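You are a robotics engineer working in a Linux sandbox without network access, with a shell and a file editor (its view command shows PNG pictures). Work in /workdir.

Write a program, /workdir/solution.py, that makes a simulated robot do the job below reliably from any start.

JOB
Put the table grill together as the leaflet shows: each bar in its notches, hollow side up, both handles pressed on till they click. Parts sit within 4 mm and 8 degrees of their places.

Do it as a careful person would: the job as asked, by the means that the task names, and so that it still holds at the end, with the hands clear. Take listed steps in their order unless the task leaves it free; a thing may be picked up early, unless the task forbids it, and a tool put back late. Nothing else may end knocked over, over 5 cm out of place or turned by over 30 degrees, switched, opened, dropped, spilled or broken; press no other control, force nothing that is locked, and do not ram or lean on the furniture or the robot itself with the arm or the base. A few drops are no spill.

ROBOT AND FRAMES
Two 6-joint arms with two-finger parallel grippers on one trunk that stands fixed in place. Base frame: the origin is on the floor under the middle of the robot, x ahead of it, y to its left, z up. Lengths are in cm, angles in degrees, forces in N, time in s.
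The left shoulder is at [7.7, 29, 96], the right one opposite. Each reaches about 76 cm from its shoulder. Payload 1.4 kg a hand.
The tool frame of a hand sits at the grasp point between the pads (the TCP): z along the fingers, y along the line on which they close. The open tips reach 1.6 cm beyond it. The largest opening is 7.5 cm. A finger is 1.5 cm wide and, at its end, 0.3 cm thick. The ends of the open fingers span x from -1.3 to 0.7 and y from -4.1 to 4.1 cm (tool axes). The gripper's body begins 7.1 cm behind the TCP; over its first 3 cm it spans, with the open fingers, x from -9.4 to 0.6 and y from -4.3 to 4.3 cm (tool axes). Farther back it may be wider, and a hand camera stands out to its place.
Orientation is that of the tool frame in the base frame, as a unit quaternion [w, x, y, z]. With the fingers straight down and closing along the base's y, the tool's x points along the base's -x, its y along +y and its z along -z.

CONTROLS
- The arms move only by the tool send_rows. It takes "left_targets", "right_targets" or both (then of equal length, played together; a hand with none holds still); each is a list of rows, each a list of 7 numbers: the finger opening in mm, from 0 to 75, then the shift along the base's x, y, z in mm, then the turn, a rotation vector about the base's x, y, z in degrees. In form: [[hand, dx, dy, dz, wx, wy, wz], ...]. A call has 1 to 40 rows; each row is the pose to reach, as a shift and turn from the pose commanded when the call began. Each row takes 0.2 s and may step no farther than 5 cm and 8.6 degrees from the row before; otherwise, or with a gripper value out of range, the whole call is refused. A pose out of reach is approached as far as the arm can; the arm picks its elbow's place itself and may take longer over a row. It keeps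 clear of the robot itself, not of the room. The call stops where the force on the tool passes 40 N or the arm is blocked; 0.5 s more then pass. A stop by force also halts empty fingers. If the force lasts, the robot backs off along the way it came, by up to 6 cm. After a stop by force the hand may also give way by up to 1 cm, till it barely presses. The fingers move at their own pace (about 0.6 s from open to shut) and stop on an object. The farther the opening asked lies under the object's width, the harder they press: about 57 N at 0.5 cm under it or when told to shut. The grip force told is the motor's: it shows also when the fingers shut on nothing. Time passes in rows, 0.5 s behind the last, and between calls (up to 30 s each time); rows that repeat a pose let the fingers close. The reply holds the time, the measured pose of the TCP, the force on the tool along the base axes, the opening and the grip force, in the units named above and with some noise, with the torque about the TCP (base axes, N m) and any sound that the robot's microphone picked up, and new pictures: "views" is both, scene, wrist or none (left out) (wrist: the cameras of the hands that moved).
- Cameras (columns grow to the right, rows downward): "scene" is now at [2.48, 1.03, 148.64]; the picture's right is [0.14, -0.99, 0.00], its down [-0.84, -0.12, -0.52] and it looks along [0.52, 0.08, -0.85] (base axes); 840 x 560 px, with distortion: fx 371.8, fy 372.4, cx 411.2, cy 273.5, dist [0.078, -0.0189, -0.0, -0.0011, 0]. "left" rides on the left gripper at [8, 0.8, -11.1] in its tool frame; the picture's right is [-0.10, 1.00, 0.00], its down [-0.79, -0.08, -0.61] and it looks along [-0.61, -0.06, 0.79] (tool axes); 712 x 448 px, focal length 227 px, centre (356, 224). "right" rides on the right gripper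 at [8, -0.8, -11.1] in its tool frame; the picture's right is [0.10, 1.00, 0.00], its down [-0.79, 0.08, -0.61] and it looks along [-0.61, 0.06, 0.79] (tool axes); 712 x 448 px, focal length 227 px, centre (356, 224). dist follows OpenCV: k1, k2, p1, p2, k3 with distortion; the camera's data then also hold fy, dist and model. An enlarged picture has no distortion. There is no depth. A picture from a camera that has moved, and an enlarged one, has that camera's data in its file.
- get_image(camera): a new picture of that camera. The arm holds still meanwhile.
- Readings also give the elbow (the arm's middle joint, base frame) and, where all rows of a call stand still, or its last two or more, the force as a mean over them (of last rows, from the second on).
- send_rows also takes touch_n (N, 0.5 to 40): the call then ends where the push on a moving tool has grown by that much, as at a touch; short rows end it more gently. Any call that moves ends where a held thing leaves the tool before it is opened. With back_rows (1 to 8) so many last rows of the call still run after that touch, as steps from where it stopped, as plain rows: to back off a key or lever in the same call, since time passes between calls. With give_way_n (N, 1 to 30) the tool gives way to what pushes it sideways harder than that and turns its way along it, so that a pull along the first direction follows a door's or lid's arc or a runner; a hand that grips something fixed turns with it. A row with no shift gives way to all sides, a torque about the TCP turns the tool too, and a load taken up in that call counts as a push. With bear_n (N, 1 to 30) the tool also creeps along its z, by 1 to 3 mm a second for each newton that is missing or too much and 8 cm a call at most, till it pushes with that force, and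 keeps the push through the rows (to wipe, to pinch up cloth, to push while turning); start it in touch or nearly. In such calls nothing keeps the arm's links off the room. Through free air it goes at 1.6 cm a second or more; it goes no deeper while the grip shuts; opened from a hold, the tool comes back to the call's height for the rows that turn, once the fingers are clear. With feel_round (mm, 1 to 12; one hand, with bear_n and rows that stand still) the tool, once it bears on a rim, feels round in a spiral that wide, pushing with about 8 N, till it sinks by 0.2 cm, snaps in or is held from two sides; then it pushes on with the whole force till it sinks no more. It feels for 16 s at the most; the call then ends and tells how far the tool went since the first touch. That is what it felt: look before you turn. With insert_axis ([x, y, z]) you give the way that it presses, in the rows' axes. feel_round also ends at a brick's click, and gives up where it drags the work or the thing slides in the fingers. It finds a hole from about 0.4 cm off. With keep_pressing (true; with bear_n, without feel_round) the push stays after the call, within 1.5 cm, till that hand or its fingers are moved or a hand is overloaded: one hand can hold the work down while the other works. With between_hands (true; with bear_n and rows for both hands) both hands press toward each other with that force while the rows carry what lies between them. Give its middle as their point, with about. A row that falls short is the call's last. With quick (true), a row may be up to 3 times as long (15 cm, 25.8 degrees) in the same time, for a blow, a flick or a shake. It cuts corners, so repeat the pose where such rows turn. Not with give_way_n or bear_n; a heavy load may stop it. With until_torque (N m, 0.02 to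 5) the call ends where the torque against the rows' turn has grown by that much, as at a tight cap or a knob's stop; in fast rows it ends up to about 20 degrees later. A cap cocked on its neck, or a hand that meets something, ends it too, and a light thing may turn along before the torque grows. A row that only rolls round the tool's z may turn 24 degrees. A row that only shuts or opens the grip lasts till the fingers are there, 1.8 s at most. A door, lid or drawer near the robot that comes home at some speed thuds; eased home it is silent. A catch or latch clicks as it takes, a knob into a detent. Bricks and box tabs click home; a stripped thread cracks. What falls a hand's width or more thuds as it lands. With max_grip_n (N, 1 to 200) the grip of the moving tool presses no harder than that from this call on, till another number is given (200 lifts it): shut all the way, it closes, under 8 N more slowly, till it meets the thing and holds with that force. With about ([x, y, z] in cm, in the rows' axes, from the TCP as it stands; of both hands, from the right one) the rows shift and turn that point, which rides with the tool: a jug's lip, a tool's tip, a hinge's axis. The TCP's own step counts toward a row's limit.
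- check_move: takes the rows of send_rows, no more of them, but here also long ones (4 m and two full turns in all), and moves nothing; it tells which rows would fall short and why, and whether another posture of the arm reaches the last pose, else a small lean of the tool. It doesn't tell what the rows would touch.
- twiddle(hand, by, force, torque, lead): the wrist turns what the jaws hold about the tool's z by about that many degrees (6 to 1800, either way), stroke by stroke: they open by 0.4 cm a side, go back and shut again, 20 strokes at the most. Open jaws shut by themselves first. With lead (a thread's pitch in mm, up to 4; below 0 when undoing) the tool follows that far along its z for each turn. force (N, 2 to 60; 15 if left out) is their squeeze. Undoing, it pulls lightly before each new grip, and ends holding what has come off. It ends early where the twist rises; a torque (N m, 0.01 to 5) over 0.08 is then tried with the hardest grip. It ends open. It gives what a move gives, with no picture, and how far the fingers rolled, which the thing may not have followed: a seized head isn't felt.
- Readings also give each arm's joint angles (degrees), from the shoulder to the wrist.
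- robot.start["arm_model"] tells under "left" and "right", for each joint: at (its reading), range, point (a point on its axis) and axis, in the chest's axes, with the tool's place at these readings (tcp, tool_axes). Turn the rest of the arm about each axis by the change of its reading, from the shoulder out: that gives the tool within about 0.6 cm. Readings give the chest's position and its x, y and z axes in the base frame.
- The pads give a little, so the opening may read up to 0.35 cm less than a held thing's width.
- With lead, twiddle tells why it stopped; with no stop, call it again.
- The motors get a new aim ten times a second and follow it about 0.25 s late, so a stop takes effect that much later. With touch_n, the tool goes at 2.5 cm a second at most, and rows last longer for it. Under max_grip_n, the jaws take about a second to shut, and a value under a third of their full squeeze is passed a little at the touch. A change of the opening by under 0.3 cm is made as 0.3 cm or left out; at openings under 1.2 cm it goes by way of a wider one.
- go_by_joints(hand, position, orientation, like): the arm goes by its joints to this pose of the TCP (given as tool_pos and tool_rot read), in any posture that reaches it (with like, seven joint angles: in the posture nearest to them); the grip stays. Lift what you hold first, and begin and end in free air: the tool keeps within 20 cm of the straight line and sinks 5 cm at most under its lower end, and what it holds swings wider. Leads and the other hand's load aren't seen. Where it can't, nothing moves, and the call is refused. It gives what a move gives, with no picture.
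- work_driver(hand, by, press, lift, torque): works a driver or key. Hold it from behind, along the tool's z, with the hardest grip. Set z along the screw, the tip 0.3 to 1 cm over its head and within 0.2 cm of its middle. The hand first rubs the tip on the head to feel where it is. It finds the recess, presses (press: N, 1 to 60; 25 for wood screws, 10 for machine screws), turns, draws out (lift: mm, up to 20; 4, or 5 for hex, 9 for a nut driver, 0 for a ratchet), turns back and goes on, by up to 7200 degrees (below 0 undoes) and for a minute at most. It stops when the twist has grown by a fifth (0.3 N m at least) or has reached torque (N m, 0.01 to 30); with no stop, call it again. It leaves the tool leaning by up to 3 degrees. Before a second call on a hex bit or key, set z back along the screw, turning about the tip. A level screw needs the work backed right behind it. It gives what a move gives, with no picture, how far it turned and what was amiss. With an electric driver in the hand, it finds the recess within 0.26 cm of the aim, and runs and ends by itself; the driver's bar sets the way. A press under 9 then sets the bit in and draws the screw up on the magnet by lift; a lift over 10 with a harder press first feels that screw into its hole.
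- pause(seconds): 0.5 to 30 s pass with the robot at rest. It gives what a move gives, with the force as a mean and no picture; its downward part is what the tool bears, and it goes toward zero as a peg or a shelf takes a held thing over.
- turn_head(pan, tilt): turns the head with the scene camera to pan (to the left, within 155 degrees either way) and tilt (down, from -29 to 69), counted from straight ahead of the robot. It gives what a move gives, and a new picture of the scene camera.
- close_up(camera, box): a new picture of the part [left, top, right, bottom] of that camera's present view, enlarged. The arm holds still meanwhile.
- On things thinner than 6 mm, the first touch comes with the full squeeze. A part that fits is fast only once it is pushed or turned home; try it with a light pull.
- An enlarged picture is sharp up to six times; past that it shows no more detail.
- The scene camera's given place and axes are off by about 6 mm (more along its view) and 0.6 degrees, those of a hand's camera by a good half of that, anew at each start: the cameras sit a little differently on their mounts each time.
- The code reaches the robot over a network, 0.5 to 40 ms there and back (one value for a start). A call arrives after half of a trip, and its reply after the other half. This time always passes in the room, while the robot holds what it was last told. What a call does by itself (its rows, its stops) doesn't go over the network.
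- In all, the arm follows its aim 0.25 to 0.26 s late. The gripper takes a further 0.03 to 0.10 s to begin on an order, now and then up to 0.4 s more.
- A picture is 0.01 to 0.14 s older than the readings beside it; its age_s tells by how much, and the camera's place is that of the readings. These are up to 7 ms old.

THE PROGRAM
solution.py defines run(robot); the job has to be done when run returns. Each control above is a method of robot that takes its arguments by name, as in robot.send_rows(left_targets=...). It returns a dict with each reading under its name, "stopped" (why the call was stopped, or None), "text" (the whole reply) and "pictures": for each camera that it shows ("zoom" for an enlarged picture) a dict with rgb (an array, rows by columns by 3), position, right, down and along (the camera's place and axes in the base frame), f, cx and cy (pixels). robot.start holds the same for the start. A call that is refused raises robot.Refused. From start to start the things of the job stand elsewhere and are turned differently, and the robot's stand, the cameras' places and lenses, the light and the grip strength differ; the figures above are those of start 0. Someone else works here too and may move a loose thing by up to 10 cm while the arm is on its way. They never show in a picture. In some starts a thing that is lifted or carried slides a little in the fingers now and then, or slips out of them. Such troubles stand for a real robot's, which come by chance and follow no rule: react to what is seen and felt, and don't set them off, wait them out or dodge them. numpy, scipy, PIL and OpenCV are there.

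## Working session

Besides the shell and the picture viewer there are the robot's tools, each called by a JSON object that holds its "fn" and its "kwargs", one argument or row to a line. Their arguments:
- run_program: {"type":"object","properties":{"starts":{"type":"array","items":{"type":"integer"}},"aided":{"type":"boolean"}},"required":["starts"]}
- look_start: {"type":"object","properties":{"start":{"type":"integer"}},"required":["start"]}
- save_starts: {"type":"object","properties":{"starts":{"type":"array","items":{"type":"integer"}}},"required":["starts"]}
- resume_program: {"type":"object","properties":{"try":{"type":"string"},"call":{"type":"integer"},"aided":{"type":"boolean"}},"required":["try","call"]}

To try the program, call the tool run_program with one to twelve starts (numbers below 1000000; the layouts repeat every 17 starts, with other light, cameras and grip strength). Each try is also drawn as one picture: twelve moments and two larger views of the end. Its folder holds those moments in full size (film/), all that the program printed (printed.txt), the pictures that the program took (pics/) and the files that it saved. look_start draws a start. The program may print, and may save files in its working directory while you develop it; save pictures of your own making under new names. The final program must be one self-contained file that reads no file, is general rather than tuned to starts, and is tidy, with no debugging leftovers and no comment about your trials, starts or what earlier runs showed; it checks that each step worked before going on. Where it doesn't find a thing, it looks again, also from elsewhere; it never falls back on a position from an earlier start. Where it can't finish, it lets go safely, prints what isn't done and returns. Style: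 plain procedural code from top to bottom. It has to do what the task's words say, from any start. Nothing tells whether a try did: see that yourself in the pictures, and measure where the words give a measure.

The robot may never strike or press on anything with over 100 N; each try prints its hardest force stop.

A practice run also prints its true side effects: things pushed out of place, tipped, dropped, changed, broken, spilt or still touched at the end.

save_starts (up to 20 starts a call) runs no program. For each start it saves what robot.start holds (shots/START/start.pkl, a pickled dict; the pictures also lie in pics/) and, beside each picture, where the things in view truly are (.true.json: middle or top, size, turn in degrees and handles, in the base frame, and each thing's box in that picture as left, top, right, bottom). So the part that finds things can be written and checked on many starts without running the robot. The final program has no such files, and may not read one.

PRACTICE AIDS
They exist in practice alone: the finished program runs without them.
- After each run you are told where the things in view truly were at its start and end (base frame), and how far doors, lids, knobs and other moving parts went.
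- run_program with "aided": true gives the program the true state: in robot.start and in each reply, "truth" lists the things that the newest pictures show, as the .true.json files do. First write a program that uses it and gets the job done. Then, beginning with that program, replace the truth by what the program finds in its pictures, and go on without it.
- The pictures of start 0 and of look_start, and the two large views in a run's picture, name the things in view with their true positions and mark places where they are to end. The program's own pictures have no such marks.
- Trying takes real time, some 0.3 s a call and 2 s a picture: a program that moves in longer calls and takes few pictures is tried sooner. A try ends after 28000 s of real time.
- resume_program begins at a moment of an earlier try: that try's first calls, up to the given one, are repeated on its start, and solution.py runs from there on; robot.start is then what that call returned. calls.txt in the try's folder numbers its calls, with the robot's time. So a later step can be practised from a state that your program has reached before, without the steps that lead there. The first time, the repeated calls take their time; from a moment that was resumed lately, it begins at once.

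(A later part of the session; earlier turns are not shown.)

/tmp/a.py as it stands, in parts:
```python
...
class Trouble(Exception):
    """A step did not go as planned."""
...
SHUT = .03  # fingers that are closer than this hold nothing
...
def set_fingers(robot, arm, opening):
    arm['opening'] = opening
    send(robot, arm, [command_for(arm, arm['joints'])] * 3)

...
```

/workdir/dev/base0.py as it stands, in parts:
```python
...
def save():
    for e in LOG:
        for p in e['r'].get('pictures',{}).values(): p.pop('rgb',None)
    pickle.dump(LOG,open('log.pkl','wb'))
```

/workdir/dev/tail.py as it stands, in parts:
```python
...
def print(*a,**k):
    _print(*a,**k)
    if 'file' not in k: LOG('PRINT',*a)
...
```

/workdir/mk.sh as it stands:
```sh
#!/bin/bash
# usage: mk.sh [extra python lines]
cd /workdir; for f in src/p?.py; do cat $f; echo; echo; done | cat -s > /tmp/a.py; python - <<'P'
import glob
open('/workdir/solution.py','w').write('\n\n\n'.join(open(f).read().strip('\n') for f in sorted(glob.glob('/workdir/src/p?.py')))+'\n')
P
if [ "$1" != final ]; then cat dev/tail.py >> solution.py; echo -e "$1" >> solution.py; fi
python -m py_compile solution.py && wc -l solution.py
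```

```bash
cd /workdir; sed -n 1215,1640p solution.py
```

```text
        return []
    for distance, lift, bearing in itertools.product(range(1, 12), (2.6, .9), range(0, 360, 30)):
        shifts = np.linspace(0, distance, distance + 1)[:, None] * flat(0, 0, 0, bearing)[:3, 0]
        path = np.array([moved(true_pose(arm), shift + (0, 0, lift)) for shift in shifts])
        if (gap_to(shape, moved(place, shifts[-1]), shadow) > 1 and np.isfinite(reach_cost(arm, path[-1], 4))
                and all(gap_to(shape, step @ arm['hold'], points) > .2 for step in path)
                and gap_to(hand_shape(arm['grasp']['opening']), path[-1], points) > .2):
            return [path[0], path[-1]]
    return []


# ---------------------------------------------------------------- taking and placing

# How a part can sit off, and how it can slide, between flat pads; along and about the tool's axes.
IN_HAND, SLID = (.1, .04, .1, .4, 1, .4), (.4, .08, .4, 1, 5, 1)
FRONT_VIEW = tool((-12, 0, 14), 0, 30)  # the tool's pose in the grill's frame that shows both ends of the gutter
LOOKOUTS = ((35, 24, 10), (52, 22, 25))  # x, height and tilt of a hand that looks over its side of the table
NUDGES = .22 * np.array([(0, 0, 0), (-1, 0, 0), (1, 0, 0), (0, 1, 0), (0, -1, 0)])


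def raised(place, height):
    return moved(place, (0, 0, height))


def drawn_back(place, distance):
    """The tool pose, shifted level towards the side of its camera."""
    return moved(place, np.r_[distance * place[:2, 0] / norm(place[:2, 0]), 0])


def route(arm, goal, level, points):
    """A way up to this level, across and down to the goal: the least room on the way across, and the joint angles."""
    bodies = [(hand_shape(7.5), np.eye(4))] + ([(SHAPES[arm['load']['kind']], arm['hold'])] if arm['load'] else [])
    corners = np.vstack([apply(place, shape['corners']) for shape, place in bodies])
    up, down = (line(arm, end, raised(end, max(level - apply(end, corners)[:, 2].min(), 0)))
                for end in (true_pose(arm), goal))
    across = sweep(up[-1], down[-1])
    poses = [true_pose(arm, joints) for joints in across]
    gaps = [gap_to(shape, step @ place, points) for step in poses for shape, place in bodies]
    gaps += [apply(step, corners)[:, 2].min() - TABLE - 1.5 for step in poses]
    return min(gaps), [*up[1:], *across, *down[-2::-1]]


def approach(robot, world, arm, goal):
    """Moves the tool to the goal: over everything if it is empty, and with a load as low as is safe."""
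    points = columns(solid_points(world, arm['load']) + (0, 0, .8 + .2 * weight_of(arm)))
    top, routes = points[:, 2].max() + 2.5, []
    for level in np.arange(TABLE + 4.5 if arm['load'] else top, top + 7, 1.5):
        routes.append(route(arm, goal, level, points))
        if routes[-1][0] >= 2:
            break
    drive(robot, arm, max(routes, key=first)[1])


def park(robot, world, arm):
    rest = PARKED if world['has_head'] else STOWED
    if 'command' not in arm:
        go_by_joints(robot, arm, PARKED)
    if not arm['parked']:
        approach(robot, world, arm, true_pose(arm, rest))
    go_by_joints(robot, arm, rest)
    arm['parked'] = True


def anchor(world, view, screens):
    """Shifts the whole survey to where a hand picture shows it, as a far camera can misplace it by centimetres."""
    grill, fits = world['things'][0]['pose'], []
    for start in box((-3, 0, 3), (-3, 0, 3), (0,)):
        bodies = [(shape, moved(place, start)) for shape, place in bodies_of(world['things'])]
        fits.append(fit(view, bodies, moved(grill, start), (1.5, 1.5, 1, 2, 2, 2), screens))
    seen, score = max(fits, key=second)
    if score < .5:
        raise Trouble('the hand camera does not show what the scene camera does')
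    for item in [*world['things'], world['scene']]:
        item['pose'] = moved(item['pose'], (seen - grill)[:3, 3] * (1, 1, 0))
    world['anchored'] = True


def calibrate(robot, world, arm):
    """Finds the hand camera's place from the outline of the fingers, and the arm's from the table."""
    arm.update(opening=7.5, error=np.zeros(9), doubt=np.diag(MISREADING ** 2))
    grill = world['things'][0]['pose']
    approach(robot, world, arm, tool((44, grill[1, 3] / 2 + 12 * arm['side'], TABLE + 22), -10 * arm['side'], 15))
    view, place = make_view(robot.get_image(camera=arm['name'])['pictures'][arm['name']]), true_pose(arm)
    fingers = make_shape(finger_shapes(arm['gap']), .15)
    body = make_shape([box((-9.4, 1), (-8, 8), (-10, -4.5))], 5)
    frame, score = fit(view, [(fingers, place)], view['pose'], (.3, .3, .3, .2, .2, .2), [(body, place)],
                       outline_only=True)
    arm['mount'] = inv(place) @ view['pose'] @ (inv(frame) @ view['pose'] if score > .5 else np.eye(4))
    view['pose'], screens = place @ arm['mount'], [(hand_shape(7.5, False), place)]
    if not world['anchored']:
        anchor(world, view, screens)
    locate(arm, view, screens, world['things'])
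    arm['lost'] = False


def is_there(view, kind, place, screens):
    """Whether the picture shows the part at this place; a long one has to end where it should."""
    if kind in LONG and len(visible_edges(view, [(ends_of(kind), place)], screens)) >= 20:
        if match(view, ends_of(kind), place, screens) < .35:
            return False
    return match(view, SHAPES[kind], place, screens) > .5


def refit(view, kind, place, screens):
    """A part's pose near this place, and its score: as high and level as before, unless another fits much better."""
    tries = [(ON_TABLE, False, 0), (ON_TABLE, True, .01), ((.6, .6, .5, 4, 4, 4), True, .09)]
    fits = [(fit_part(view, kind, place, spread, screens, rough), cost) for spread, rough, cost in tries]
    return max(fits, key=lambda item: likeness(view, kind, item[0][0], screens) - item[1])[0]


def is_seated(kind, place, goal, limit):
    """Whether a part is level and this near to the goal, with a little more leeway for the ends of a long one."""
    ends = box((-10, 10), (0,), (0,)) * (kind in LONG)
    return (norm(place[:3, 3] - goal[:3, 3]) < limit and place[2, 2] > np.cos(np.radians(3.5))
            and norm(apply(place, ends) - apply(goal, ends), axis=1).max() < limit + .2)


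def look_at_part(robot, world, arm, thing):
    """Finds a resting part again with the hand camera, unless the grill hides it from there."""
    view, screens = hand_view(robot, arm)
    screens = locate(arm, view, screens, world['things']) + bodies_of(all_but(world['things'], thing))
    if share_seen(view, SHAPES[thing['kind']], thing['pose'], screens) < .3:
        return
    place = refit(view, thing['kind'], thing['pose'], screens)[0]
    if norm((place - thing['pose'])[:2, 3]) > 1 or not is_there(view, thing['kind'], place, screens):
        raise Trouble('the %s is no longer where it was' % thing['kind'])
    thing['pose'] = place


def look_at_load(robot, arm, landmarks):
    """Finds the hand among the landmarks, and whether the part has slid in it."""
    shape, hold = SHAPES[arm['load']['kind']], arm['hold']
    view, screens = hand_view(robot, arm)
    *hand, _ = locate(arm, view, screens + [(shape, carried(arm))], landmarks)
    to_tool = arm['mount'] @ inv(view['pose'])
    view['pose'] = arm['mount']
    screens = [(other, to_tool @ place) for other, place in hand + bodies_of(landmarks)]
    if share_seen(view, shape, hold, screens) > .7:
        steady = fit(view, [(shape, hold)], np.eye(4), IN_HAND, screens, rough=False)
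        slid = fit(view, [(shape, hold)], np.eye(4), SLID, screens)
        change, score = steady if steady[1] > slid[1] - .05 else slid
        rise = true_pose(arm)[2, :3] @ (change @ hold @ inv(arm['first_hold']))[:3, 3]
        if score > .5 and rise < .2:  # nothing slides upwards, so that would be a false match
            arm['hold'] = change @ hold


def come_near(robot, world, arm, thing, goal, opening):
    """Brings the empty hand over the goal, a little back so that its camera sees the part well."""
    arm['opening'] = opening
    approach(robot, world, arm, drawn_back(raised(goal, 5), np.clip(before_robot(goal, opening) - 2, 0, 2)))
    look_at_part(robot, world, arm, thing)


def line_up(robot, arm, gate, height, limit=1.8):
    """Corrects the load, or the empty tool, until it stands ready to sink through the gate."""
    for _ in range(7):
        if settle(robot, arm, on_arc(arm, gate, height), limit, 1):
            break
    if misfit(arm, on_arc(arm, gate, height)) > 14:
        raise Trouble('the %s hand cannot be lined up' % arm['name'])


def pick(robot, world, thing, leg):
    arm, option = leg['arm'], leg['grasp']
    thing['pose'] = leg['take'] @ inv(option['pose'])
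    come_near(robot, world, arm, thing, leg['take'], option['opening'])
    settle(robot, arm, raised(thing['pose'] @ option['pose'], 2.4), 6, 2)
    look_at_part(robot, world, arm, thing)
    goal = thing['pose'] @ option['pose']
    line_up(robot, arm, raised(goal, .7), 1.5, 3.5)
    sink(robot, arm, goal[2, 3] + .1)
    settle(robot, arm, goal, 6, 2)
    set_fingers(robot, arm, 0)
    if abs(arm['gap'] - option['width']) > .5 or arm['gap'] < SHUT:
        set_fingers(robot, arm, option['opening'])
        raise Trouble('the fingers missed the %s' % thing['kind'])
    offset = step_between(np.eye(4), inv(true_pose(arm)) @ goal) * (1, 0, 1, 0, 1, 0)
    hold = moved(np.eye(4), offset) @ inv(option['pose'])
    arm.update(load=thing, grasp=option, hold=hold, first_hold=hold, origin=thing['pose'], clicked=False)
    detour = way_out(world, arm)
    if detour:
        drive(robot, arm, np.vstack([line(arm, *pair) for pair in zip([true_pose(arm), *detour], detour)]))
    settle(robot, arm, raised(carried(arm), 2.5), 10, 2)
    look_at_load(robot, arm, all_but(world['things'], thing))


def pull_nearer(robot, world, thing, way):
    """Sets the shut fingertips on a flat part and draws it towards the robot."""
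    arm, planned = way['arm'], thing['pose']
    come_near(robot, world, arm, thing, way['path'][0], 0)
    shift = (thing['pose'] @ inv(planned) @ way['path'][0] - way['path'][0])[:3, 3]
    path = [moved(step, shift) for step in way['path']]
    settle(robot, arm, raised(path[0], 1 if thing['kind'] == 'grate' else 2.4), 5, 3)
    glide(robot, arm, joints_for(arm, path[0])[0], free=False)
    pull = (path[-1] - path[0])[:3, 3] * (1, 1, 0)
    joints = joints_for(arm, path)[0]
    joints = [joints[0]] * 3 + [row for pair in zip(joints, joints[1:]) for row in np.linspace(*pair, 4)[1:]]
    forces = [4 * np.clip((index - 2) / 3, 0, 1) * pull / norm(pull) - (0, 0, min(index + 2, 4))
              for index in range(len(joints))]
    send(robot, arm, [command_for(arm, row) + give(arm, row, force) for row, force in zip(joints, forces)])
    send(robot, arm, [command_for(arm, arm['joints'])] * 2)
    settle(robot, arm, raised(true_pose(arm), 3), rounds=1)


def release(robot, arm, distance):
    """Opens the fingers and draws them off, as steeply as their pads allow."""
    let_go(arm)
    set_fingers(robot, arm, arm['grasp']['release'])
    closing = true_pose(arm)[:3, 1]
    way = (0, 0, 1) - closing[2] * closing
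    settle(robot, arm, moved(true_pose(arm), distance * way / norm(way)), rounds=1)


def lay_down(robot, world, arm, goal):
    """Lays the held part on the table or on the grill's rim."""
    approach(robot, world, arm, raised(goal, 2.5) @ inv(arm['hold']))
    arm['load']['pose'] = goal
    settle(robot, arm, raised(goal, .7), 6, 3)
    sink(robot, arm, goal[2, 3] - .3)
    push_down(robot, arm, 1)
    release(robot, arm, 3)


def lower(robot, arm, goal, nudge, landmarks):
    """Lets the load down through its gates, nudged aside at the upper ones; tells whether it got to the bottom."""
    kind = arm['load']['kind']
    levels = [max(narrow - .7, height) for (_, narrow), (height, _) in zip(GATES[kind], GATES[kind][1:])] + [-.15]
    for index, ((height, narrow), level) in enumerate(zip(GATES[kind], levels)):
        gate = moved(raised(goal, narrow), nudge * (narrow > 0))
        line_up(robot, arm, gate, height - narrow)
        if index == 0:
            look_at_load(robot, arm, landmarks)
            line_up(robot, arm, gate, height - narrow)
        sink(robot, arm, goal[2, 3] + level)
        if carried(arm)[2, 3] > goal[2, 3] + narrow + .8:
            return False
    push_down(robot, arm, 1.5)
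    return carried(arm)[2, 3] - goal[2, 3] < {'handle': 1.2, 'grate': .8, 'cup': .5}.get(kind, .68)


def press_home(robot, arm):
    """Pushes the held part down, harder each time, until it clicks."""
    for force in (23, 28, 33):
        try:
            push_down(robot, arm, force)
        except Trouble as trouble:
            print(trouble)
        if arm['clicked'] or not arm['load']:
            return


def sits_well(robot, world, arm, thing, goal):
    """Whether the hand camera shows the part level and in the middle of its slot; notes where it is."""
    kind, landmarks = thing['kind'], assembly(world)
    if kind == 'bar':
        settle(robot, arm, drawn_back(true_pose(arm), 3), rounds=1)
    if kind == 'gutter':
        approach(robot, world, arm, landmarks[0]['pose'] @ FRONT_VIEW)
    view, screens = hand_view(robot, arm)
    screens = locate(arm, view, screens + [(SHAPES[kind], goal)], landmarks)[:-1] + bodies_of(landmarks)
    place, score = refit(view, kind, goal, screens)
    sight, drop = (place - view['pose'])[:3, 3], (goal - place)[2, 3]
    if kind in FLAT and abs(drop) < .35:  # bright steel on black looks a little nearer than it is
        place = moved(place, sight * drop / sight[2])
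    thing['pose'] = place
    limit = .3 if kind == 'grate' else .38  # the grate has the most play in its place
    return score > .45 and is_seated(kind, place, goal, limit)


def put_in(robot, world, arm, goal):
    """Seats the held part at the goal and lets go; tells whether it then sits as it should."""
    thing, landmarks = arm['load'], assembly(world)
    kind = thing['kind']
    approach(robot, world, arm, moved(goal, landmarks[0]['pose'][:3, :3] @ WAITS[kind]) @ inv(arm['hold']))
    thing['pose'] = goal
    look_at_load(robot, arm, landmarks)
    if kind in ('cup', 'gutter', 'pan'):
        settle(robot, arm, raised(goal, WAITS[kind][2]), 8, 2)
    if not any(lower(robot, arm, goal, nudge, landmarks) for nudge in NUDGES):
        raise Trouble('the %s does not go down into its place' % kind)
    if kind == 'handle':
        press_home(robot, arm)
    if arm['load']:
        release(robot, arm, WAITS[kind][2] + 1)
    return arm['clicked'] if kind == 'handle' else sits_well(robot, world, arm, thing, goal)


# ---------------------------------------------------------------- the job

def clear_hands(robot, world):
    """Lays down what a hand still holds, and takes both arms out of the way."""
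    for arm in world['arms']:
        if arm['load']:
            lay_down(robot, world, arm, spot_for_load(world, arm))
        park(robot, world, arm)


def still_sits(view, thing, screens):
    """Whether the picture clearly shows a part right where it was put."""
    kind, place = thing['kind'], thing['pose']
    found = fit_part(view, kind, place, (.2, .2, .06, .3, .3, 1), screens, rough=False)[0]
    return likeness(view, kind, found, screens) > .64


def check_grill(view, world, grill):
    """The grill and the parts on top of it; those that no longer sit in their slots count as loose."""
    shift = grill @ inv(world['things'][0]['pose'])
    things = [{**thing, 'pose': shift @ thing['pose'], 'seen_in': None}
              for thing in world['things'] if thing['kind'] == 'grill' or not on_table(thing)]
    for thing in [thing for thing in things[1:] if in_plain_view(view, thing['kind'], thing['pose'])]:
        screens = bodies_of(all_but(things, thing))
        if lies_loose(thing) or not (thing['kind'] in FLAT or still_sits(view, thing, screens)):
            place, score = refit(view, thing['kind'], thing['pose'], screens)
            if score < .5:
                things = all_but(things, thing)
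            elif lies_loose(thing) or not is_seated(thing['kind'], place, grill @ SLOTS[thing['slot']][1], .55):
                thing.update(pose=place, slot=None)
    return things


def lookout_view(robot, world, arm, x, height, tilt):
    """A view of the hand camera over a quarter of the table."""
    approach(robot, world, arm, tool((x, 29 * arm['side'], TABLE + height), 0, tilt))
    view, screens = hand_view(robot, arm)
    view['screens'] = locate(arm, view, screens, world['things'])
    quarter = (abs(GRID - (x + 10, 28 * arm['side'])) < (17, 26)).all(2)
    view.update(layers=colour_layers(view, quarter), by_hand=True)
    return view


def survey(robot, world, failures):
    """Finds everything anew. The hand cameras look for what is hidden, and all over once things have gone wrong."""
    view, grill = scene_view(robot, world, (0, 10, -10)[failures % 3])
    placed = check_grill(view, world, grill)
    views, candidates = [view], sightings(view, placed, fallen=False)
    world['things'] = completed(placed, candidates)
    for arm, lookout in itertools.product(world['arms'], LOOKOUTS):
        wanted = failures >= 3 or missing(world['things']) and not world['has_head']
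        if wanted and not arm['lost']:
            views.append(lookout_view(robot, world, arm, *lookout))
            candidates += sightings(views[-1], placed, fallen=False)
            world['things'] = completed(placed, candidates)
    candidates = [item for each in views for item in sightings(each, world['things'], fallen=True)]
    world['things'] = completed(world['things'], candidates)
    world.update(obstacles=obstacle_points(view, world['things']),
                 table=cv2.erode(view['layers']['table'], np.ones((21, 21), np.uint8)))
    if len(views) > 1:
        clear_hands(robot, world)


def inspect(robot, world, thing):
    """Finds how a part lies on the table, in the closest picture there is; tells whether it is there at all."""
    kind, screens = thing['kind'], bodies_of(all_but(world['things'], thing))
    span = (-SHAPES[kind]['radius'] - 4, SHAPES[kind]['radius'] + 4)
    view = thing['seen_in'] or enlarged_view(robot, world['scene'], [thing['pose'][:3, 3] + box(span, span, (0,))])
    thing['pose'] = best_lie(view, kind, thing['pose'], screens)
    return likeness(view, kind, thing['pose'], screens) > (.42 if kind in ROUND else .5)


def move(robot, world, thing, leg, slot):
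    """Takes a part to a stopover or into the slot."""
    arm, goal = leg['arm'], leg['leave'] @ inv(leg['grasp']['pose'])
    pick(robot, world, thing, leg)
    if leg['stopover']:
        lay_down(robot, world, arm, goal)
    elif put_in(robot, world, arm, goal):
        thing['slot'] = slot
    else:
        raise Trouble('the %s does not sit as it should' % thing['kind'])


def advance(robot, world, slot):
    """Makes the next move that brings a part nearer to this slot."""
    kind, goal = SLOTS[slot][0], world['things'][0]['pose'] @ SLOTS[slot][1]
    loose = sorted((thing for thing in world['things'] if thing['kind'] == kind and lies_loose(thing)),
                   key=lambda thing: (-max(points_of(thing)[:, 2].max(), TABLE + 3.2), thing['pose'][1, 3]))
    legs = []
    for thing in loose:
        if not on_table(thing) or inspect(robot, world, thing):
            legs.append((plan_move(world, thing, None if must_be_tipped(thing) else goal), thing))
            if legs[-1][0]['cost'] < 12:
                break
    if not legs:
        raise Trouble('no %s is to be seen' % kind)
    leg, thing = min(legs, key=lambda item: item[0]['cost'])
    way = plan_access(world, thing) if leg['cost'] >= 12 else None
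    if way:
        leg, thing = min(clearing_moves(world, way) + [(leg, thing)], key=lambda item: item[0]['cost'])
    if way and way['path'] and thing['kind'] == kind:
        pull_nearer(robot, world, thing, way)
    elif np.isfinite(leg['cost']):
        move(robot, world, thing, leg, slot)
    else:
        raise Trouble('there is no way to take the %s' % kind)


def open_slots(world):
    filled = [thing['slot'] for thing in world['things']]
    return [slot for slot in range(len(SLOTS)) if slot not in filled]


def run(robot):
    has_head = 'head pan, tilt' in robot.start
    scene = make_view(robot.start['pictures']['scene'], [] if has_head else [(MAST, np.eye(4))])
    world = {'arms': [new_arm('left', 1), new_arm('right', -1)], 'things': [new_thing('grill', flat(58, 0, TABLE))],
             'obstacles': NO_POINTS, 'scene': scene, 'has_head': has_head, 'anchored': has_head}
    tries, failures = np.zeros(len(SLOTS)), 0
    while failures < 9:
        try:
            clear_hands(robot, world)
            survey(robot, world, failures)
            if not open_slots(world) or tries.max() >= 10 or failures >= 7:
                break
            lost = [arm for arm in world['arms'] if arm['lost']]
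            for arm in lost:
                calibrate(robot, world, arm)
                park(robot, world, arm)
            if not lost:
                tries[open_slots(world)[0]] += 1
                advance(robot, world, open_slots(world)[0])
                failures = 0
        except (Trouble, robot.Refused) as trouble:
            print(trouble)
            failures += 1
    for slot in open_slots(world):
        print('not done: the %s of step %d is not in its place' % (SLOTS[slot][0], slot + 1))
```

```bash
cd /workdir; python - <<'E'
from PIL import Image, ImageDraw
import glob
d='runs/058_start136/pics/'
names=['178_left','180_left','186_left','197_zoom','202_left','211_zoom','218_left','224_left','237_left','256_left','258_left','277_left']
W,H=534,336
im=Image.new('RGB',(W*3,H*4))
for i,n in enumerate(names):
    p=Image.open(d+n+'.png').convert('RGB'); p.thumbnail((W,H))
    ImageDraw.Draw(p).text((4,4),n,fill=(255,255,0))
    im.paste(p,(i%3*W,i//3*H))
im.save('m136.png')
E
sed -n 715,985p solution.py
```

```text
def new_arm(name, side):
    return {'name': name, 'side': side, 'joints': PARKED, 'error': np.zeros(9), 'extra': np.zeros((3, 6)),
            'opening': 7.5, 'load': None, 'hold': np.eye(4), 'parked': True, 'lost': True, 'clicked': False,
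            'not_reached': []}


def take_readings(arm, reply):
    name = arm['name']
    motors = np.delete(reply[name + '_joint angles'], 2)
    miss = reply[name + '_tool_pos'] - forward(arm['side'], motors)[:3, 3]
    arm['motors'] = motors + np.linalg.pinv(jacobian(arm, motors)[:3], .05) @ miss
    arm['joints'] = np.clip(arm['joints'], arm['motors'] - PLAY, arm['motors'] + PLAY)
    arm['gap'] = reply[name + '_opening']


def rows_between(side, start, end):
    """Joint commands that lead from start to end in steps which a row can take."""
    step = step_between(forward(side, start), forward(side, end))
    if norm(step[:3]) < 4.8 and norm(step[3:]) < 6.3:
        return [end]
    return rows_between(side, start, (start + end) / 2) + rows_between(side, (start + end) / 2, end)


def send(robot, arm, commands):
    """Sends joint commands as rows, and notices stops, clicks and a lost load."""
    name, side, commands = arm['name'], arm['side'], np.clip(commands, LOW + .7, HIGH - .7)
    rows = [row for pair in zip([arm['command'], *commands], commands) for row in rows_between(side, *pair)]
    arm['parked'] = False
    while rows:
        batch, rows, origin = rows[:20], rows[20:], forward(side, arm['command'])
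        steps = [step_between(origin, forward(side, row)) * (10, 10, 10, 1, 1, 1) for row in batch]
        targets = [[10. * arm['opening'], *step.tolist()] for step in steps]
        reply = robot.send_rows(views='none', **{name + '_targets': targets})
        take_readings(arm, reply)
        arm['command'] = arm['motors'] if reply['stopped'] else batch[-1]
        arm['clicked'] |= 'snap' in reply['text'] or 'click' in reply['text']
        if arm['load'] and ('left the tool' in reply['text'] or arm['gap'] < max(arm['grasp']['width'] - .7, SHUT)):
            raise Trouble('the %s slipped out of the fingers' % let_go(arm)['kind'])
        if reply['stopped']:
            raise Trouble('the %s arm %s' % (name, reply['stopped']))


def go_by_joints(robot, arm, joints):
    """Moves straight to these joint angles, which also fixes the commanded pose anew."""
    place = forward(arm['side'], joints)
    x, y, z, w = Rotation.from_matrix(place[:3, :3]).as_quat().tolist()
    take_readings(arm, robot.go_by_joints(hand=arm['name'], position=place[:3, 3].tolist(), orientation=[w, x, y, z],
                                          like=np.insert(joints, 2, 0).tolist()))
    arm['command'] = joints


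def let_go(arm):
    """Notes that the hand no longer holds its part, and gives that part."""
    thing = arm['load']
    arm.update(load=None, hold=np.eye(4))
    return thing


def weight_of(arm):
    return WEIGHTS[arm['load']['kind']] if arm['load'] else 0


def command_for(arm, joints, heading=np.zeros(6, int)):
    """The command that bears the load at these angles, and overcomes the friction along the heading."""
    soft = give(arm, joints, (0, 0, -1))
    lead = heading * (FRICTION + LOAD_FRICTION * abs(soft)) + arm['extra'][heading, range(6)]
    return joints - (weight_of(arm) + .3) * soft + lead


def resting_command(arm, joints, heading):
    """The command to rest with. Friction bears part of a heavy load, as a long lead would count as a block."""
    neutral, sinking = command_for(arm, joints), command_for(arm, joints, np.array([0, 1, 1, 1, 0, 0]))
    return neutral + .5 * (weight_of(arm) > 3) * (sinking - neutral) + 2.5 * PLAY * heading


def drive(robot, arm, path, free=True):
    """Follows joint angles and then rests; a move through free air teaches how far to lead each joint."""
    path = within_limits([arm['joints'], *path])
    commands, heading = [], np.zeros(6, int)
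    for index, joints in enumerate(path):
        change = path[min(index + 2, len(path) - 1)] - joints
        heading = np.where(abs(change) > .01, np.sign(change), heading).astype(int)
        commands.append(command_for(arm, joints, heading))
    send(robot, arm, commands + [commands[-1]] + [resting_command(arm, path[-1], heading)] * free)
    arm['joints'] = np.clip(path[max(len(path) - 4, 0)], arm['motors'] - PLAY, arm['motors'] + PLAY)
    if free and abs(path[-1] - arm['joints']).max() > 6:
        arm['not_reached'].append(true_pose(arm, path[-1]))
        go_by_joints(robot, arm, command_for(arm, within_limits(joints_for(arm, true_pose(arm))[0])))
        raise Trouble('the %s arm fell short' % arm['name'])
    if free:
        short = np.clip(path[-1] - arm['joints'], -.8, .8) * abs(heading)
        arm['extra'][heading, range(6)] = np.clip(arm['extra'][heading, range(6)] + .5 * short, -1.2, 1.2)


def push_down(robot, arm, force):
    """Leads the joints just so far that the hand pushes straight down with this force, then eases off."""
    idle, newton = command_for(arm, arm['joints']), give(arm, arm['joints'], (0, 0, -1))
    forces = np.linspace(0, weight_of(arm) + force, int(force / 3) + 4)[1:]
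    forces = [*forces, forces[-1], forces[-1], *np.maximum(forces[::-2], weight_of(arm)), weight_of(arm)]
    send(robot, arm, [idle + push * newton for push in forces])


def eased(count):
    return (1 - np.cos(np.pi * np.arange(1, count + 1) / count)) / 2


def line(arm, start, end):
    """Joint angles along a straight line between two tool poses."""
    step = step_between(start, end)
    count = int(max(norm(step[:3]) / 2.8, norm(step[3:]) / 4)) + 2
    return within_limits(joints_for(arm, [moved(start, share * step) for share in (0, *eased(count))])[0])


def sweep(start, end):
    """Joint angles that change evenly from start to end."""
    count = int(abs((end - start) / (3, 3.5, 4, 4, 4, 4)).max()) + 2
    return start + eased(count)[:, None] * (end - start)


def carried(arm, joints=None):
    """The pose of the held part, or of the tool if it is empty."""
    return true_pose(arm, joints) @ arm['hold']


def tolerance(arm):
    return TOLERANCE * (1, 1, 1, 1, 1, 20 if arm['load'] and arm['load']['kind'] in ROUND else 1)


def misfit(arm, goal, joints=None):
    return norm(step_between(carried(arm, joints), goal) / tolerance(arm))


def fine_step(arm, goal):
    """Joint angles for a nearby goal. On the last bit, only joints that gain more than they scatter take part."""
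    slopes = jacobian(arm, arm['joints'], arm['hold']) / tolerance(arm)[:, None]
    miss = step_between(carried(arm), goal) / tolerance(arm)
    sizes, choices = norm(slopes, axis=0), []
    scatter = SCATTER * sizes * (1 if norm(goal[:3, 3] - carried(arm)[:3, 3]) < .8 else .4)
    for used in map(np.array, list(itertools.product((0, 1), repeat=6))[1:]):
        gain = np.linalg.solve((slopes * used).T @ (slopes * used) + np.diag((.025 * sizes) ** 2), (slopes * used).T)
        choices.append((miss @ (miss - slopes @ gain @ miss) + used @ scatter ** 2, gain))
    gain = min(choices, key=first)[1]
    joints = arm['joints'] + gain @ miss
    return joints + gain @ (step_between(carried(arm, joints), goal) / tolerance(arm))


def glide(robot, arm, joints, free=True):
    """One short and slow move."""
    count = int(norm(carried(arm, joints)[:3, 3] - carried(arm)[:3, 3]) / .8) + 1
    drive(robot, arm, arm['joints'] + eased(count)[:, None] * (joints - arm['joints']), free)


def settle(robot, arm, goal, limit=3.0, rounds=4):
    """Corrects the held part, or the empty tool, towards the goal; tells whether there is no more to gain."""
    for _ in range(rounds):
        joints = fine_step(arm, goal)
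        if misfit(arm, goal) ** 2 - misfit(arm, goal, joints) ** 2 < limit ** 2:
            return True
        glide(robot, arm, joints)
    return False


def on_arc(arm, gate, height):
    """The pose about this high over the gate from which the shoulder alone lowers the load through it."""
    slope = jacobian(arm, arm['joints'], arm['hold'])[:, 1]
    return moved(gate, slope / slope[2] * np.clip(carried(arm)[2, 3] - gate[2, 3], height - .1, height + .3))


def sink(robot, arm, level):
    """Lowers the load to this level with the shoulder alone, whose scatter is then along the way."""
    slope = jacobian(arm, arm['joints'], arm['hold'])[2, 1]
    glide(robot, arm, arm['joints'] + np.eye(6)[1] * (level - carried(arm)[2, 3]) / slope, free=False)


def set_fingers(robot, arm, opening):
    arm['opening'] = opening
    send(robot, arm, [command_for(arm, arm['joints'])] * 3)


@functools.lru_cache
def hand_shape(opening, with_camera=True):
    """Fingers, body and camera in the tool frame, with a margin round all but the fingers."""
    camera = [apply(pose((8.05, 0, -11.06), (0, -37.7, 0)), box((-1.6, 1.6), (-2.5, 2.5), (-3.4, -.2))),
              box((0, 8), (-2, 2), (-15.5, -12.5))]
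    return make_shape(finger_shapes(opening) + [box((-9.7, .9), (-4.6, 4.6), (-20, -6.8))] + camera * with_camera, 2)


def hand_view(robot, arm):
    """A picture of the hand camera, and the parts of the hand that screen it."""
    view, place = make_view(robot.get_image(camera=arm['name'])['pictures'][arm['name']]), true_pose(arm)
    view['pose'] = place @ arm['mount']
    return view, [(hand_shape(round(arm['gap'], 1), False), place)]


def locate(arm, view, screens, things):
    """Matches the known things to a hand picture, and so learns how the arm misreads its pose."""
    if len(visible_edges(view, bodies_of(things), screens)) < 100:
        return screens
    slopes = np.hstack([jacobian(arm, arm['joints']), np.eye(6)[:, :3]])
    doubt = arm['doubt'] + np.diag((.25 * MISREADING) ** 2)
    spread = np.sqrt(np.diag(slopes @ doubt @ slopes.T))
    camera = view['pose']
    frame, score = fit(view, bodies_of(things), camera, spread, screens)
    if score < .45:
        arm['lost'] = True
        raise Trouble('the %s hand camera does not show what it should' % arm['name'])
    view['pose'] = camera @ inv(frame) @ camera
    gain = doubt @ slopes.T @ inv(slopes @ doubt @ slopes.T + 1e-6 * np.eye(6))
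    for _ in range(3):
        arm['error'] = arm['error'] + gain @ step_between(true_pose(arm), view['pose'] @ inv(arm['mount']))
    arm['doubt'] = doubt - gain @ slopes @ doubt
    return [(shape, view['pose'] @ inv(camera) @ place) for shape, place in screens]


# ---------------------------------------------------------------- choosing hands, grasps and stopovers

# Where the parts belong, in the grill's frame and in the leaflet's order.
SLOTS = ([('pan', flat(0, 0, 3.9)), ('grate', flat(0, 0, 6.33)), ('cup', flat(-10.3, 0, 3.0)),
          ('gutter', flat(-9.36, 0, 7.16, 90))] + [('bar', flat(0, y, 9.08)) for y in NOTCHES]
         + [('handle', flat(0, y, 9.7)) for y in (-14.33, 14.33)])

# The way in, from the slot: where a part waits first, and then for each narrow passage
# the height at which it is lined up and the height at which it has to be right.
WAITS = {'pan': (-.3, 0, 8.2), 'grate': (0, 0, 7.0), 'cup': (-1.6, 0, 2.4), 'gutter': (-1.6, 0, 2.4),
         'bar': (0, 0, 3.4), 'handle': (0, 0, 3.8)}
GATES = {'pan': [(3.0, 2.2), (1.3, .7), (.45, 0)], 'grate': [(4.8, 3.9), (1.2, .2)], 'cup': [(1.2, .5)],
         'gutter': [(1.35, .65), (.4, 0)], 'bar': [(2.0, 1.25)], 'handle': [(2.5, 1.8)]}
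FINGERTIP = pose((.62, 0, 1.42))
NO_POINTS = np.zeros((0, 3))


# The roll at which a part is laid down when it was taken upright, on its side or upside down.
# From a slant it tips on to the next better lie by itself.
LAID_AT = {'cup': (0, 90, 118), 'gutter': (0, 28, 118), 'bar': (0, 28, 118), 'handle': (0, 88.5, 88.5)}


def grasp(kind, place, yaw, tilt, opening, width, cost=0.0, roll=None, release=None):
    """A grasp, given for the part as it rests on the table, and kept in the part's frame."""
    return {'pose': inv(resting(kind, 0, 0, 0, roll)) @ tool(np.add(place, (0, 0, TABLE)), yaw, tilt),
            'opening': opening, 'width': width, 'release': release or opening,
            'cost': cost + .004 * max(tilt - 36, 0) ** 2}


GRASPS = {
    'pan': [grasp('pan', (-.4, 0, 2.1), 0, tilt, 7, 5) for tilt in range(30, 50, 2)],
    'grate': ([grasp('grate', (-.4, 0, 2.2), 0, tilt, 7, 4.76) for tilt in range(30, 52, 3)]
              + [grasp('grate', (0, -1, 2.2), 90, tilt, 3, .82) for tilt in range(30, 52, 3)]),
    'cup': ([grasp('cup', (-.3, 0, 2.7), 0, tilt, 5.6, 3.9) for tilt in range(10, 50, 6)]
            + [grasp('cup', (0, -.6, 2.4), yaw, tilt, 5.6, 3.9, 1, 90)
               for yaw in (90, -90) for tilt in range(-35, 36, 7)]
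            + [grasp('cup', (0, 0, 2.6), yaw, tilt, 5.6, 3.9, 1, 180) for yaw in (90, -90) for tilt in (-15, 30, 40)]),
    'gutter': ([grasp('gutter', (-2.6, y, 2.0), 0, tilt, 1.5, .15, .001 * (tilt - 15) ** 2)
                for y in (1.14, -1.14) for tilt in range(-25, 40, 10)]
               + [grasp('gutter', (-x, 0, 2.0), 0, tilt, width + 1.4, width, 1, roll)
                  for roll, width in ((90, 1.6), (-90, 1.6), (180, 2.4)) for x in (3, 7) for tilt in (0, 15, 30)]),
    'bar': ([grasp('bar', (-x, 0, 2.45), 0, tilt, 3.4, 2, .03 * x * x, release=2.6)
             for x in (2, 3.5, 5) for tilt in (10, 20, 30, 38, 44, 50)]
            + [grasp('bar', (-3.5, y, 3.0), 0, tilt, 1.3, .2, 5) for y in (.92, -.92) for tilt in (15, 30, 44)]
            + [grasp('bar', (-7.3, 0, 2.05), 0, tilt, 3.4, 2.05, 1, roll)
               for roll in (90, -90, 180) for tilt in (-15, 0, 15, 30)]),
    'handle': ([grasp('handle', (0, .3, 2.05), yaw, tilt, 4.4, 2.8, 2 * (abs(tilt) > 30))
                for yaw in (90, -90) for tilt in (-40, *range(-30, 31, 5), 38, 46)]
               + [grasp('handle', (.6 * k, 0, 2.05), 90 + 90 * k, tilt, 6.4, 4.65, 4)
                  for k in (1, -1) for tilt in (20, 32, 44)]
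               + [grasp('handle', (-.3, 0, 3.2), 0, tilt, 4.4, 2.9, 1, 0) for tilt in (15, 30, 45)]),
}


def twins(kind, place):
```

View /workdir/m136.png

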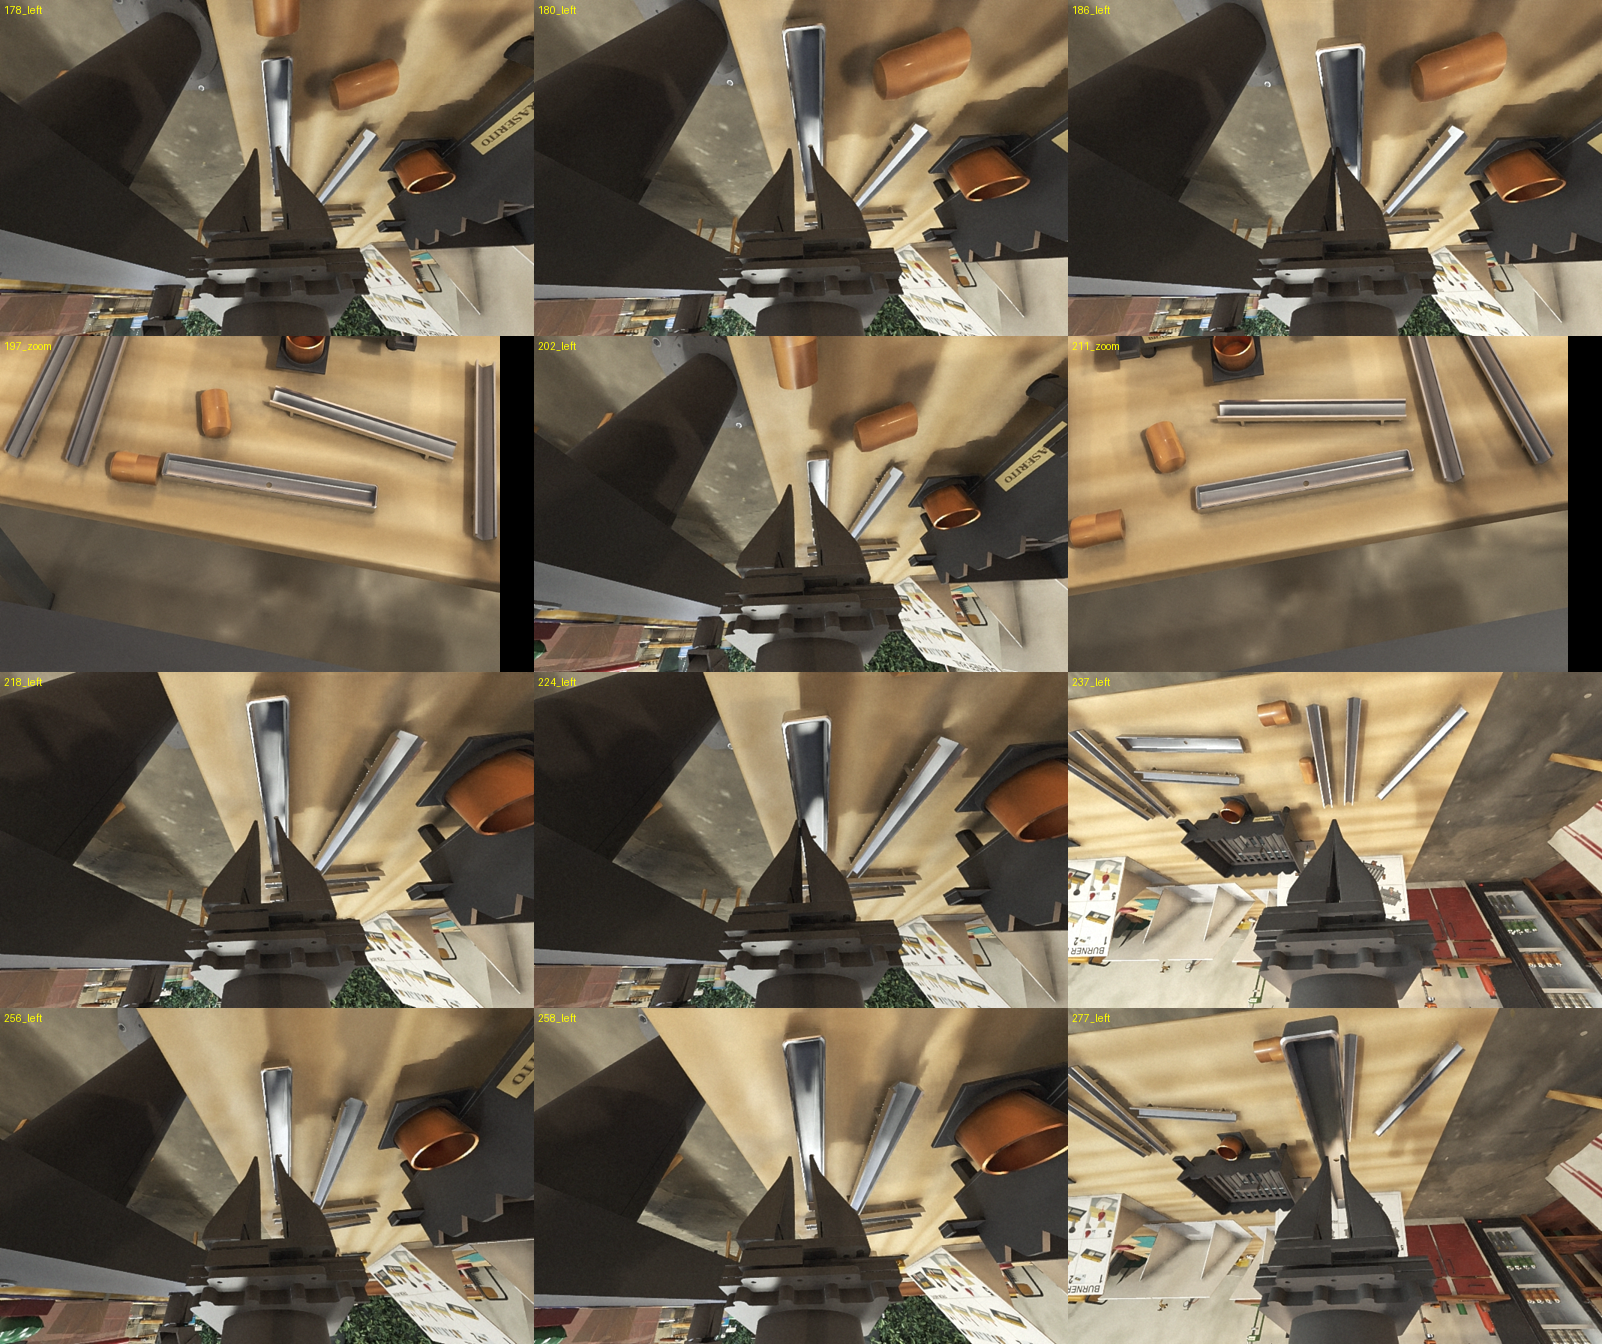

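```bash
cd /workdir; python - <<'E'
from PIL import Image
d='runs/058_start136/pics/'
im=Image.new('RGB',(1500,700))
for i,n in enumerate(['258_left','277_left','348_left']):
    p=Image.open(d+n+'.png').convert('RGB').crop((300,140,410,294)).resize((500,700),Image.LANCZOS)
    im.paste(p,(i*500,0))
im.save('z136.png')
E
grep -n "^SHUT\|SHUT =" solution.py; for s in 127 128 129 130 131 132 133 134 135 136; do echo $s $(stat -c %y runs/058_start$s/pics/000_scene.png | cut -c12-19) $(stat -c %y runs/058_start$s/film.png | cut -c12-19); done; for d in runs/055_* runs/056_*; do echo $d $(stat -c %y $d/pics/000_scene.png | cut -c12-19) $(stat -c %y $d/film.png | cut -c12-19); done; nproc; uptime; grep -n "fingers missed" -B3 src/*.py
```

```text
644:SHUT = .03  # fingers that are closer than this hold nothing
127 00:00:00 00:00:00
128 00:00:00 00:00:00
129 00:00:00 00:00:00
130 00:00:00 00:00:00
131 00:00:00 00:00:00
132 00:00:00 00:00:00
133 00:00:00 00:00:00
134 00:00:00 00:00:00
135 00:00:00 00:00:00
136 00:00:00 00:00:00
runs/055_start110 00:00:00 00:00:00
runs/055_start111 00:00:00 00:00:00
runs/055_start112 00:00:00 00:00:00
runs/055_start113 00:00:00 00:00:00
runs/055_start114 00:00:00 00:00:00
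runs/055_start115 00:00:00 00:00:00
runs/055_start116 00:00:00 00:00:00
runs/055_start117 00:00:00 00:00:00
runs/055_start118 00:00:00 00:00:00
runs/055_start120 00:00:00 00:00:00
runs/056_start119 00:00:00 00:00:00
runs/056_start121 00:00:00 00:00:00
runs/056_start122 00:00:00 00:00:00
runs/056_start123 00:00:00 00:00:00
runs/056_start124 00:00:00 00:00:00
runs/056_start125 00:00:00 00:00:00
runs/056_start126 00:00:00 00:00:00
2
 18:58:57 up 22:31,  0 users,  load average: 0.43, 0.84, 1.56
src/p6.py-162-    set_fingers(robot, arm, 0)
src/p6.py-163-    if abs(arm['gap'] - option['width']) > .5 or arm['gap'] < SHUT:
src/p6.py-164-        set_fingers(robot, arm, option['opening'])
src/p6.py:165:        raise Trouble('the fingers missed the %s' % thing['kind'])
```

View /workdir/z136.png

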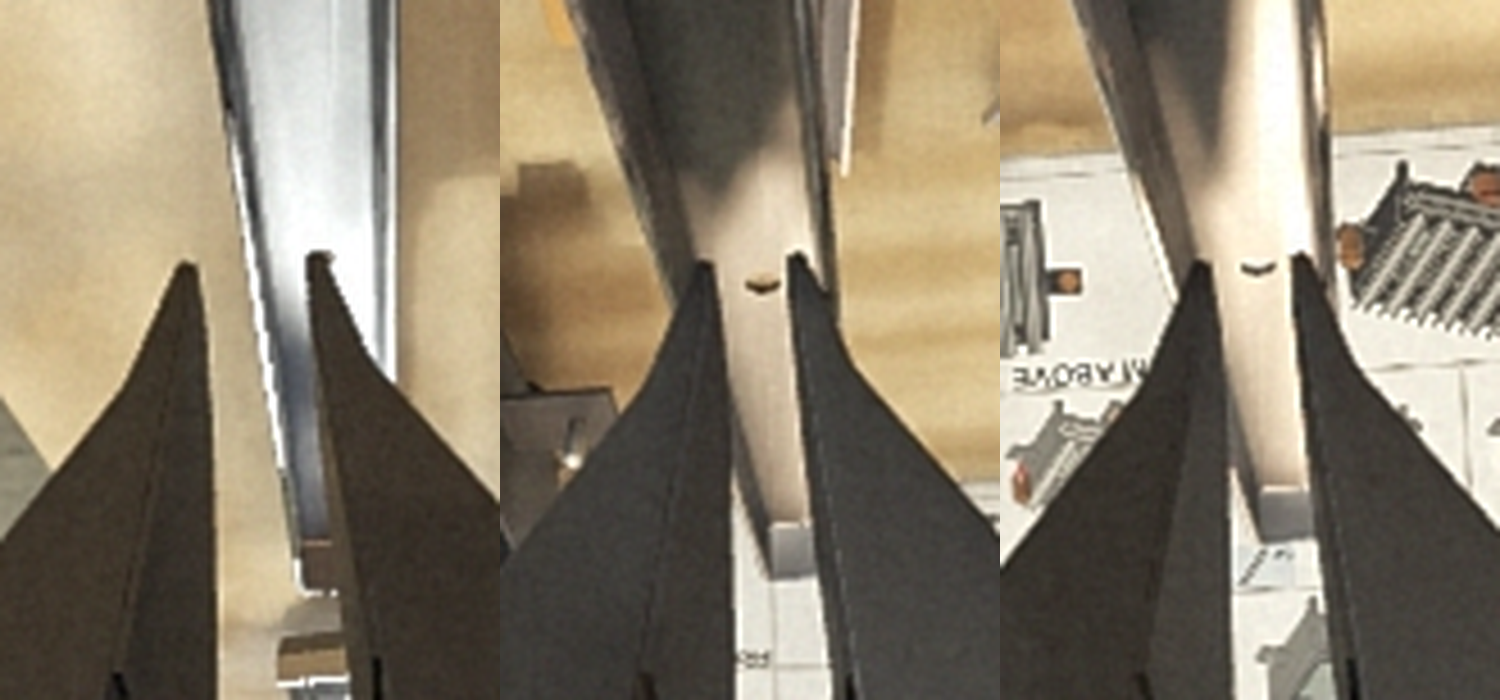

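```bash
cd /workdir; cp solution.py final_058.py; cp -r src src_old14
python - <<'E'
p='src/p6.py'
s=open(p).read()
old="""        set_fingers(robot, arm, option['opening'])
        raise Trouble('the fingers missed"""
new="""        # Tips that meet inside a trough would wedge it if they were spread wide again.
        set_fingers(robot, arm, .5 if arm['gap'] < SHUT else np.clip(arm['gap'] + 1, option['opening'], 7.5))
        raise Trouble('the fingers missed"""
assert s.count(old)==1
open(p,'w').write(s.replace(old,new))
E
./mk.sh final; cp solution.py final_060.py; diff final_058.py final_060.py
cat > solution.py <<'E'
def run(robot):
    print('gap', robot.start['left_opening'])
    r = robot.send_rows(left_targets=[[5, 0, 0, 0, 0, 0, 0]] * 3, views='wrist')
    print('gap', r['left_opening'])
    r = robot.send_rows(left_targets=[[5, 0, 0, z, 0, 0, 0] for z in range(10, 130, 10)], views='both')
    print('gap', r['left_opening'], r['left_tool_pos'])
E
```

```text
1641 solution.py
1389c1389,1390
<         set_fingers(robot, arm, option['opening'])
---
>         # Tips that meet inside a trough would wedge it if they were spread wide again.
>         set_fingers(robot, arm, .5 if arm['gap'] < SHUT else np.clip(arm['gap'] + 1, option['opening'], 7.5))
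```

{"fn": "resume_program", "kwargs": {
  "try": "058_start136",
  "call": 227
}}

```text
start 136: the program ran to its end; ended at 503 s after 2 calls; force stops 0; side effects: none; picture: runs/059_start136/film.png
truly, at the start (base frame, cm): table grill middle [55.8, 4.5, 79.2], turned -89.0 degrees; ash pan middle [64.8, 32.4, 75.1], turned -94.0 degrees; coal grate middle [67.1, -30.3, 75.1], turned 149.0 degrees; grease cup middle [39.5, -35.7, 75.8], turned -177.0 degrees; grease gutter middle [33.0, 4.3, 74.8], turned -88.0 degrees; grill bar middle [41.5, 24.5, 75.0], turned -90.0 degrees; grill bar middle [41.2, 29.9, 75.0], turned -95.0 degrees; grill bar middle [42.1, 41.7, 75.0], turned -127.0 degrees; grill bar middle [41.1, -15.0, 75.0], turned -89.0 degrees; grill bar middle [41.3, -22.3, 75.0], turned -78.0 degrees; grill bar middle [41.1, -2.6, 75.0], turned -9.0 degrees; wooden handle middle [32.5, 18.7, 75.5], turned -87.0 degrees; wooden handle middle [39.5, 12.1, 75.5], turned 17.0 degrees; long mixer tube middle [40.0, -42.0, 77.7], turned -90.0 degrees; long mixer tube middle [47.0, -47.0, 77.7], turned -90.0 degrees; short mixer tube middle [38.0, -50.0, 76.5], turned -90.0 degrees
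truly, at the end (base frame, cm): table grill middle [55.8, 4.5, 79.2], turned -89.0 degrees; ash pan middle [58.2, 4.5, 79.0], turned -90.0 degrees; coal grate middle [58.3, 4.5, 81.5], turned -89.0 degrees; grease cup middle [47.9, 4.3, 78.8], turned -112.0 degrees; grease gutter middle [35.1, 0.4, 74.8], turned -95.0 degrees; grill bar middle [41.5, 24.5, 75.0], turned -90.0 degrees; grill bar middle [41.2, 29.9, 75.0], turned -95.0 degrees; grill bar middle [41.1, -15.0, 75.0], turned -89.0 degrees; grill bar middle [41.3, -22.3, 75.0], turned -78.0 degrees; grill bar middle [41.1, -2.6, 75.0], turned -9.0 degrees; wooden handle middle [32.5, 18.7, 75.5], turned -87.0 degrees; wooden handle middle [41.8, 21.7, 75.4], turned -90.0 degrees; brass jet middle [38.0, -58.0, 75.1], turned -90.0 degrees; brass jet middle [38.0, -64.0, 75.1], turned -90.0 degrees; short mixer tube middle [38.0, -50.0, 76.5], turned -90.0 degrees; brass jet middle [38.0, -70.0, 75.1], turned -90.0 degrees
gap 0.0
gap 0.59
gap 0.59 [35.07, 1.2, 88.24]
```

```bash
cd /workdir; cp final_060.py solution.py; grep -n "arm\['opening'\]" solution.py; awk 'length>120' solution.py | wc -l; python -c "import solution, numpy as np, json; print(json.dumps([10.*np.clip(1.2+1,1.5,7.5)]))"
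```

```text
748:        targets = [[10. * arm['opening'], *step.tolist()] for step in steps]
892:    arm['opening'] = opening
1363:    arm['opening'] = opening
0
[22.0]
```

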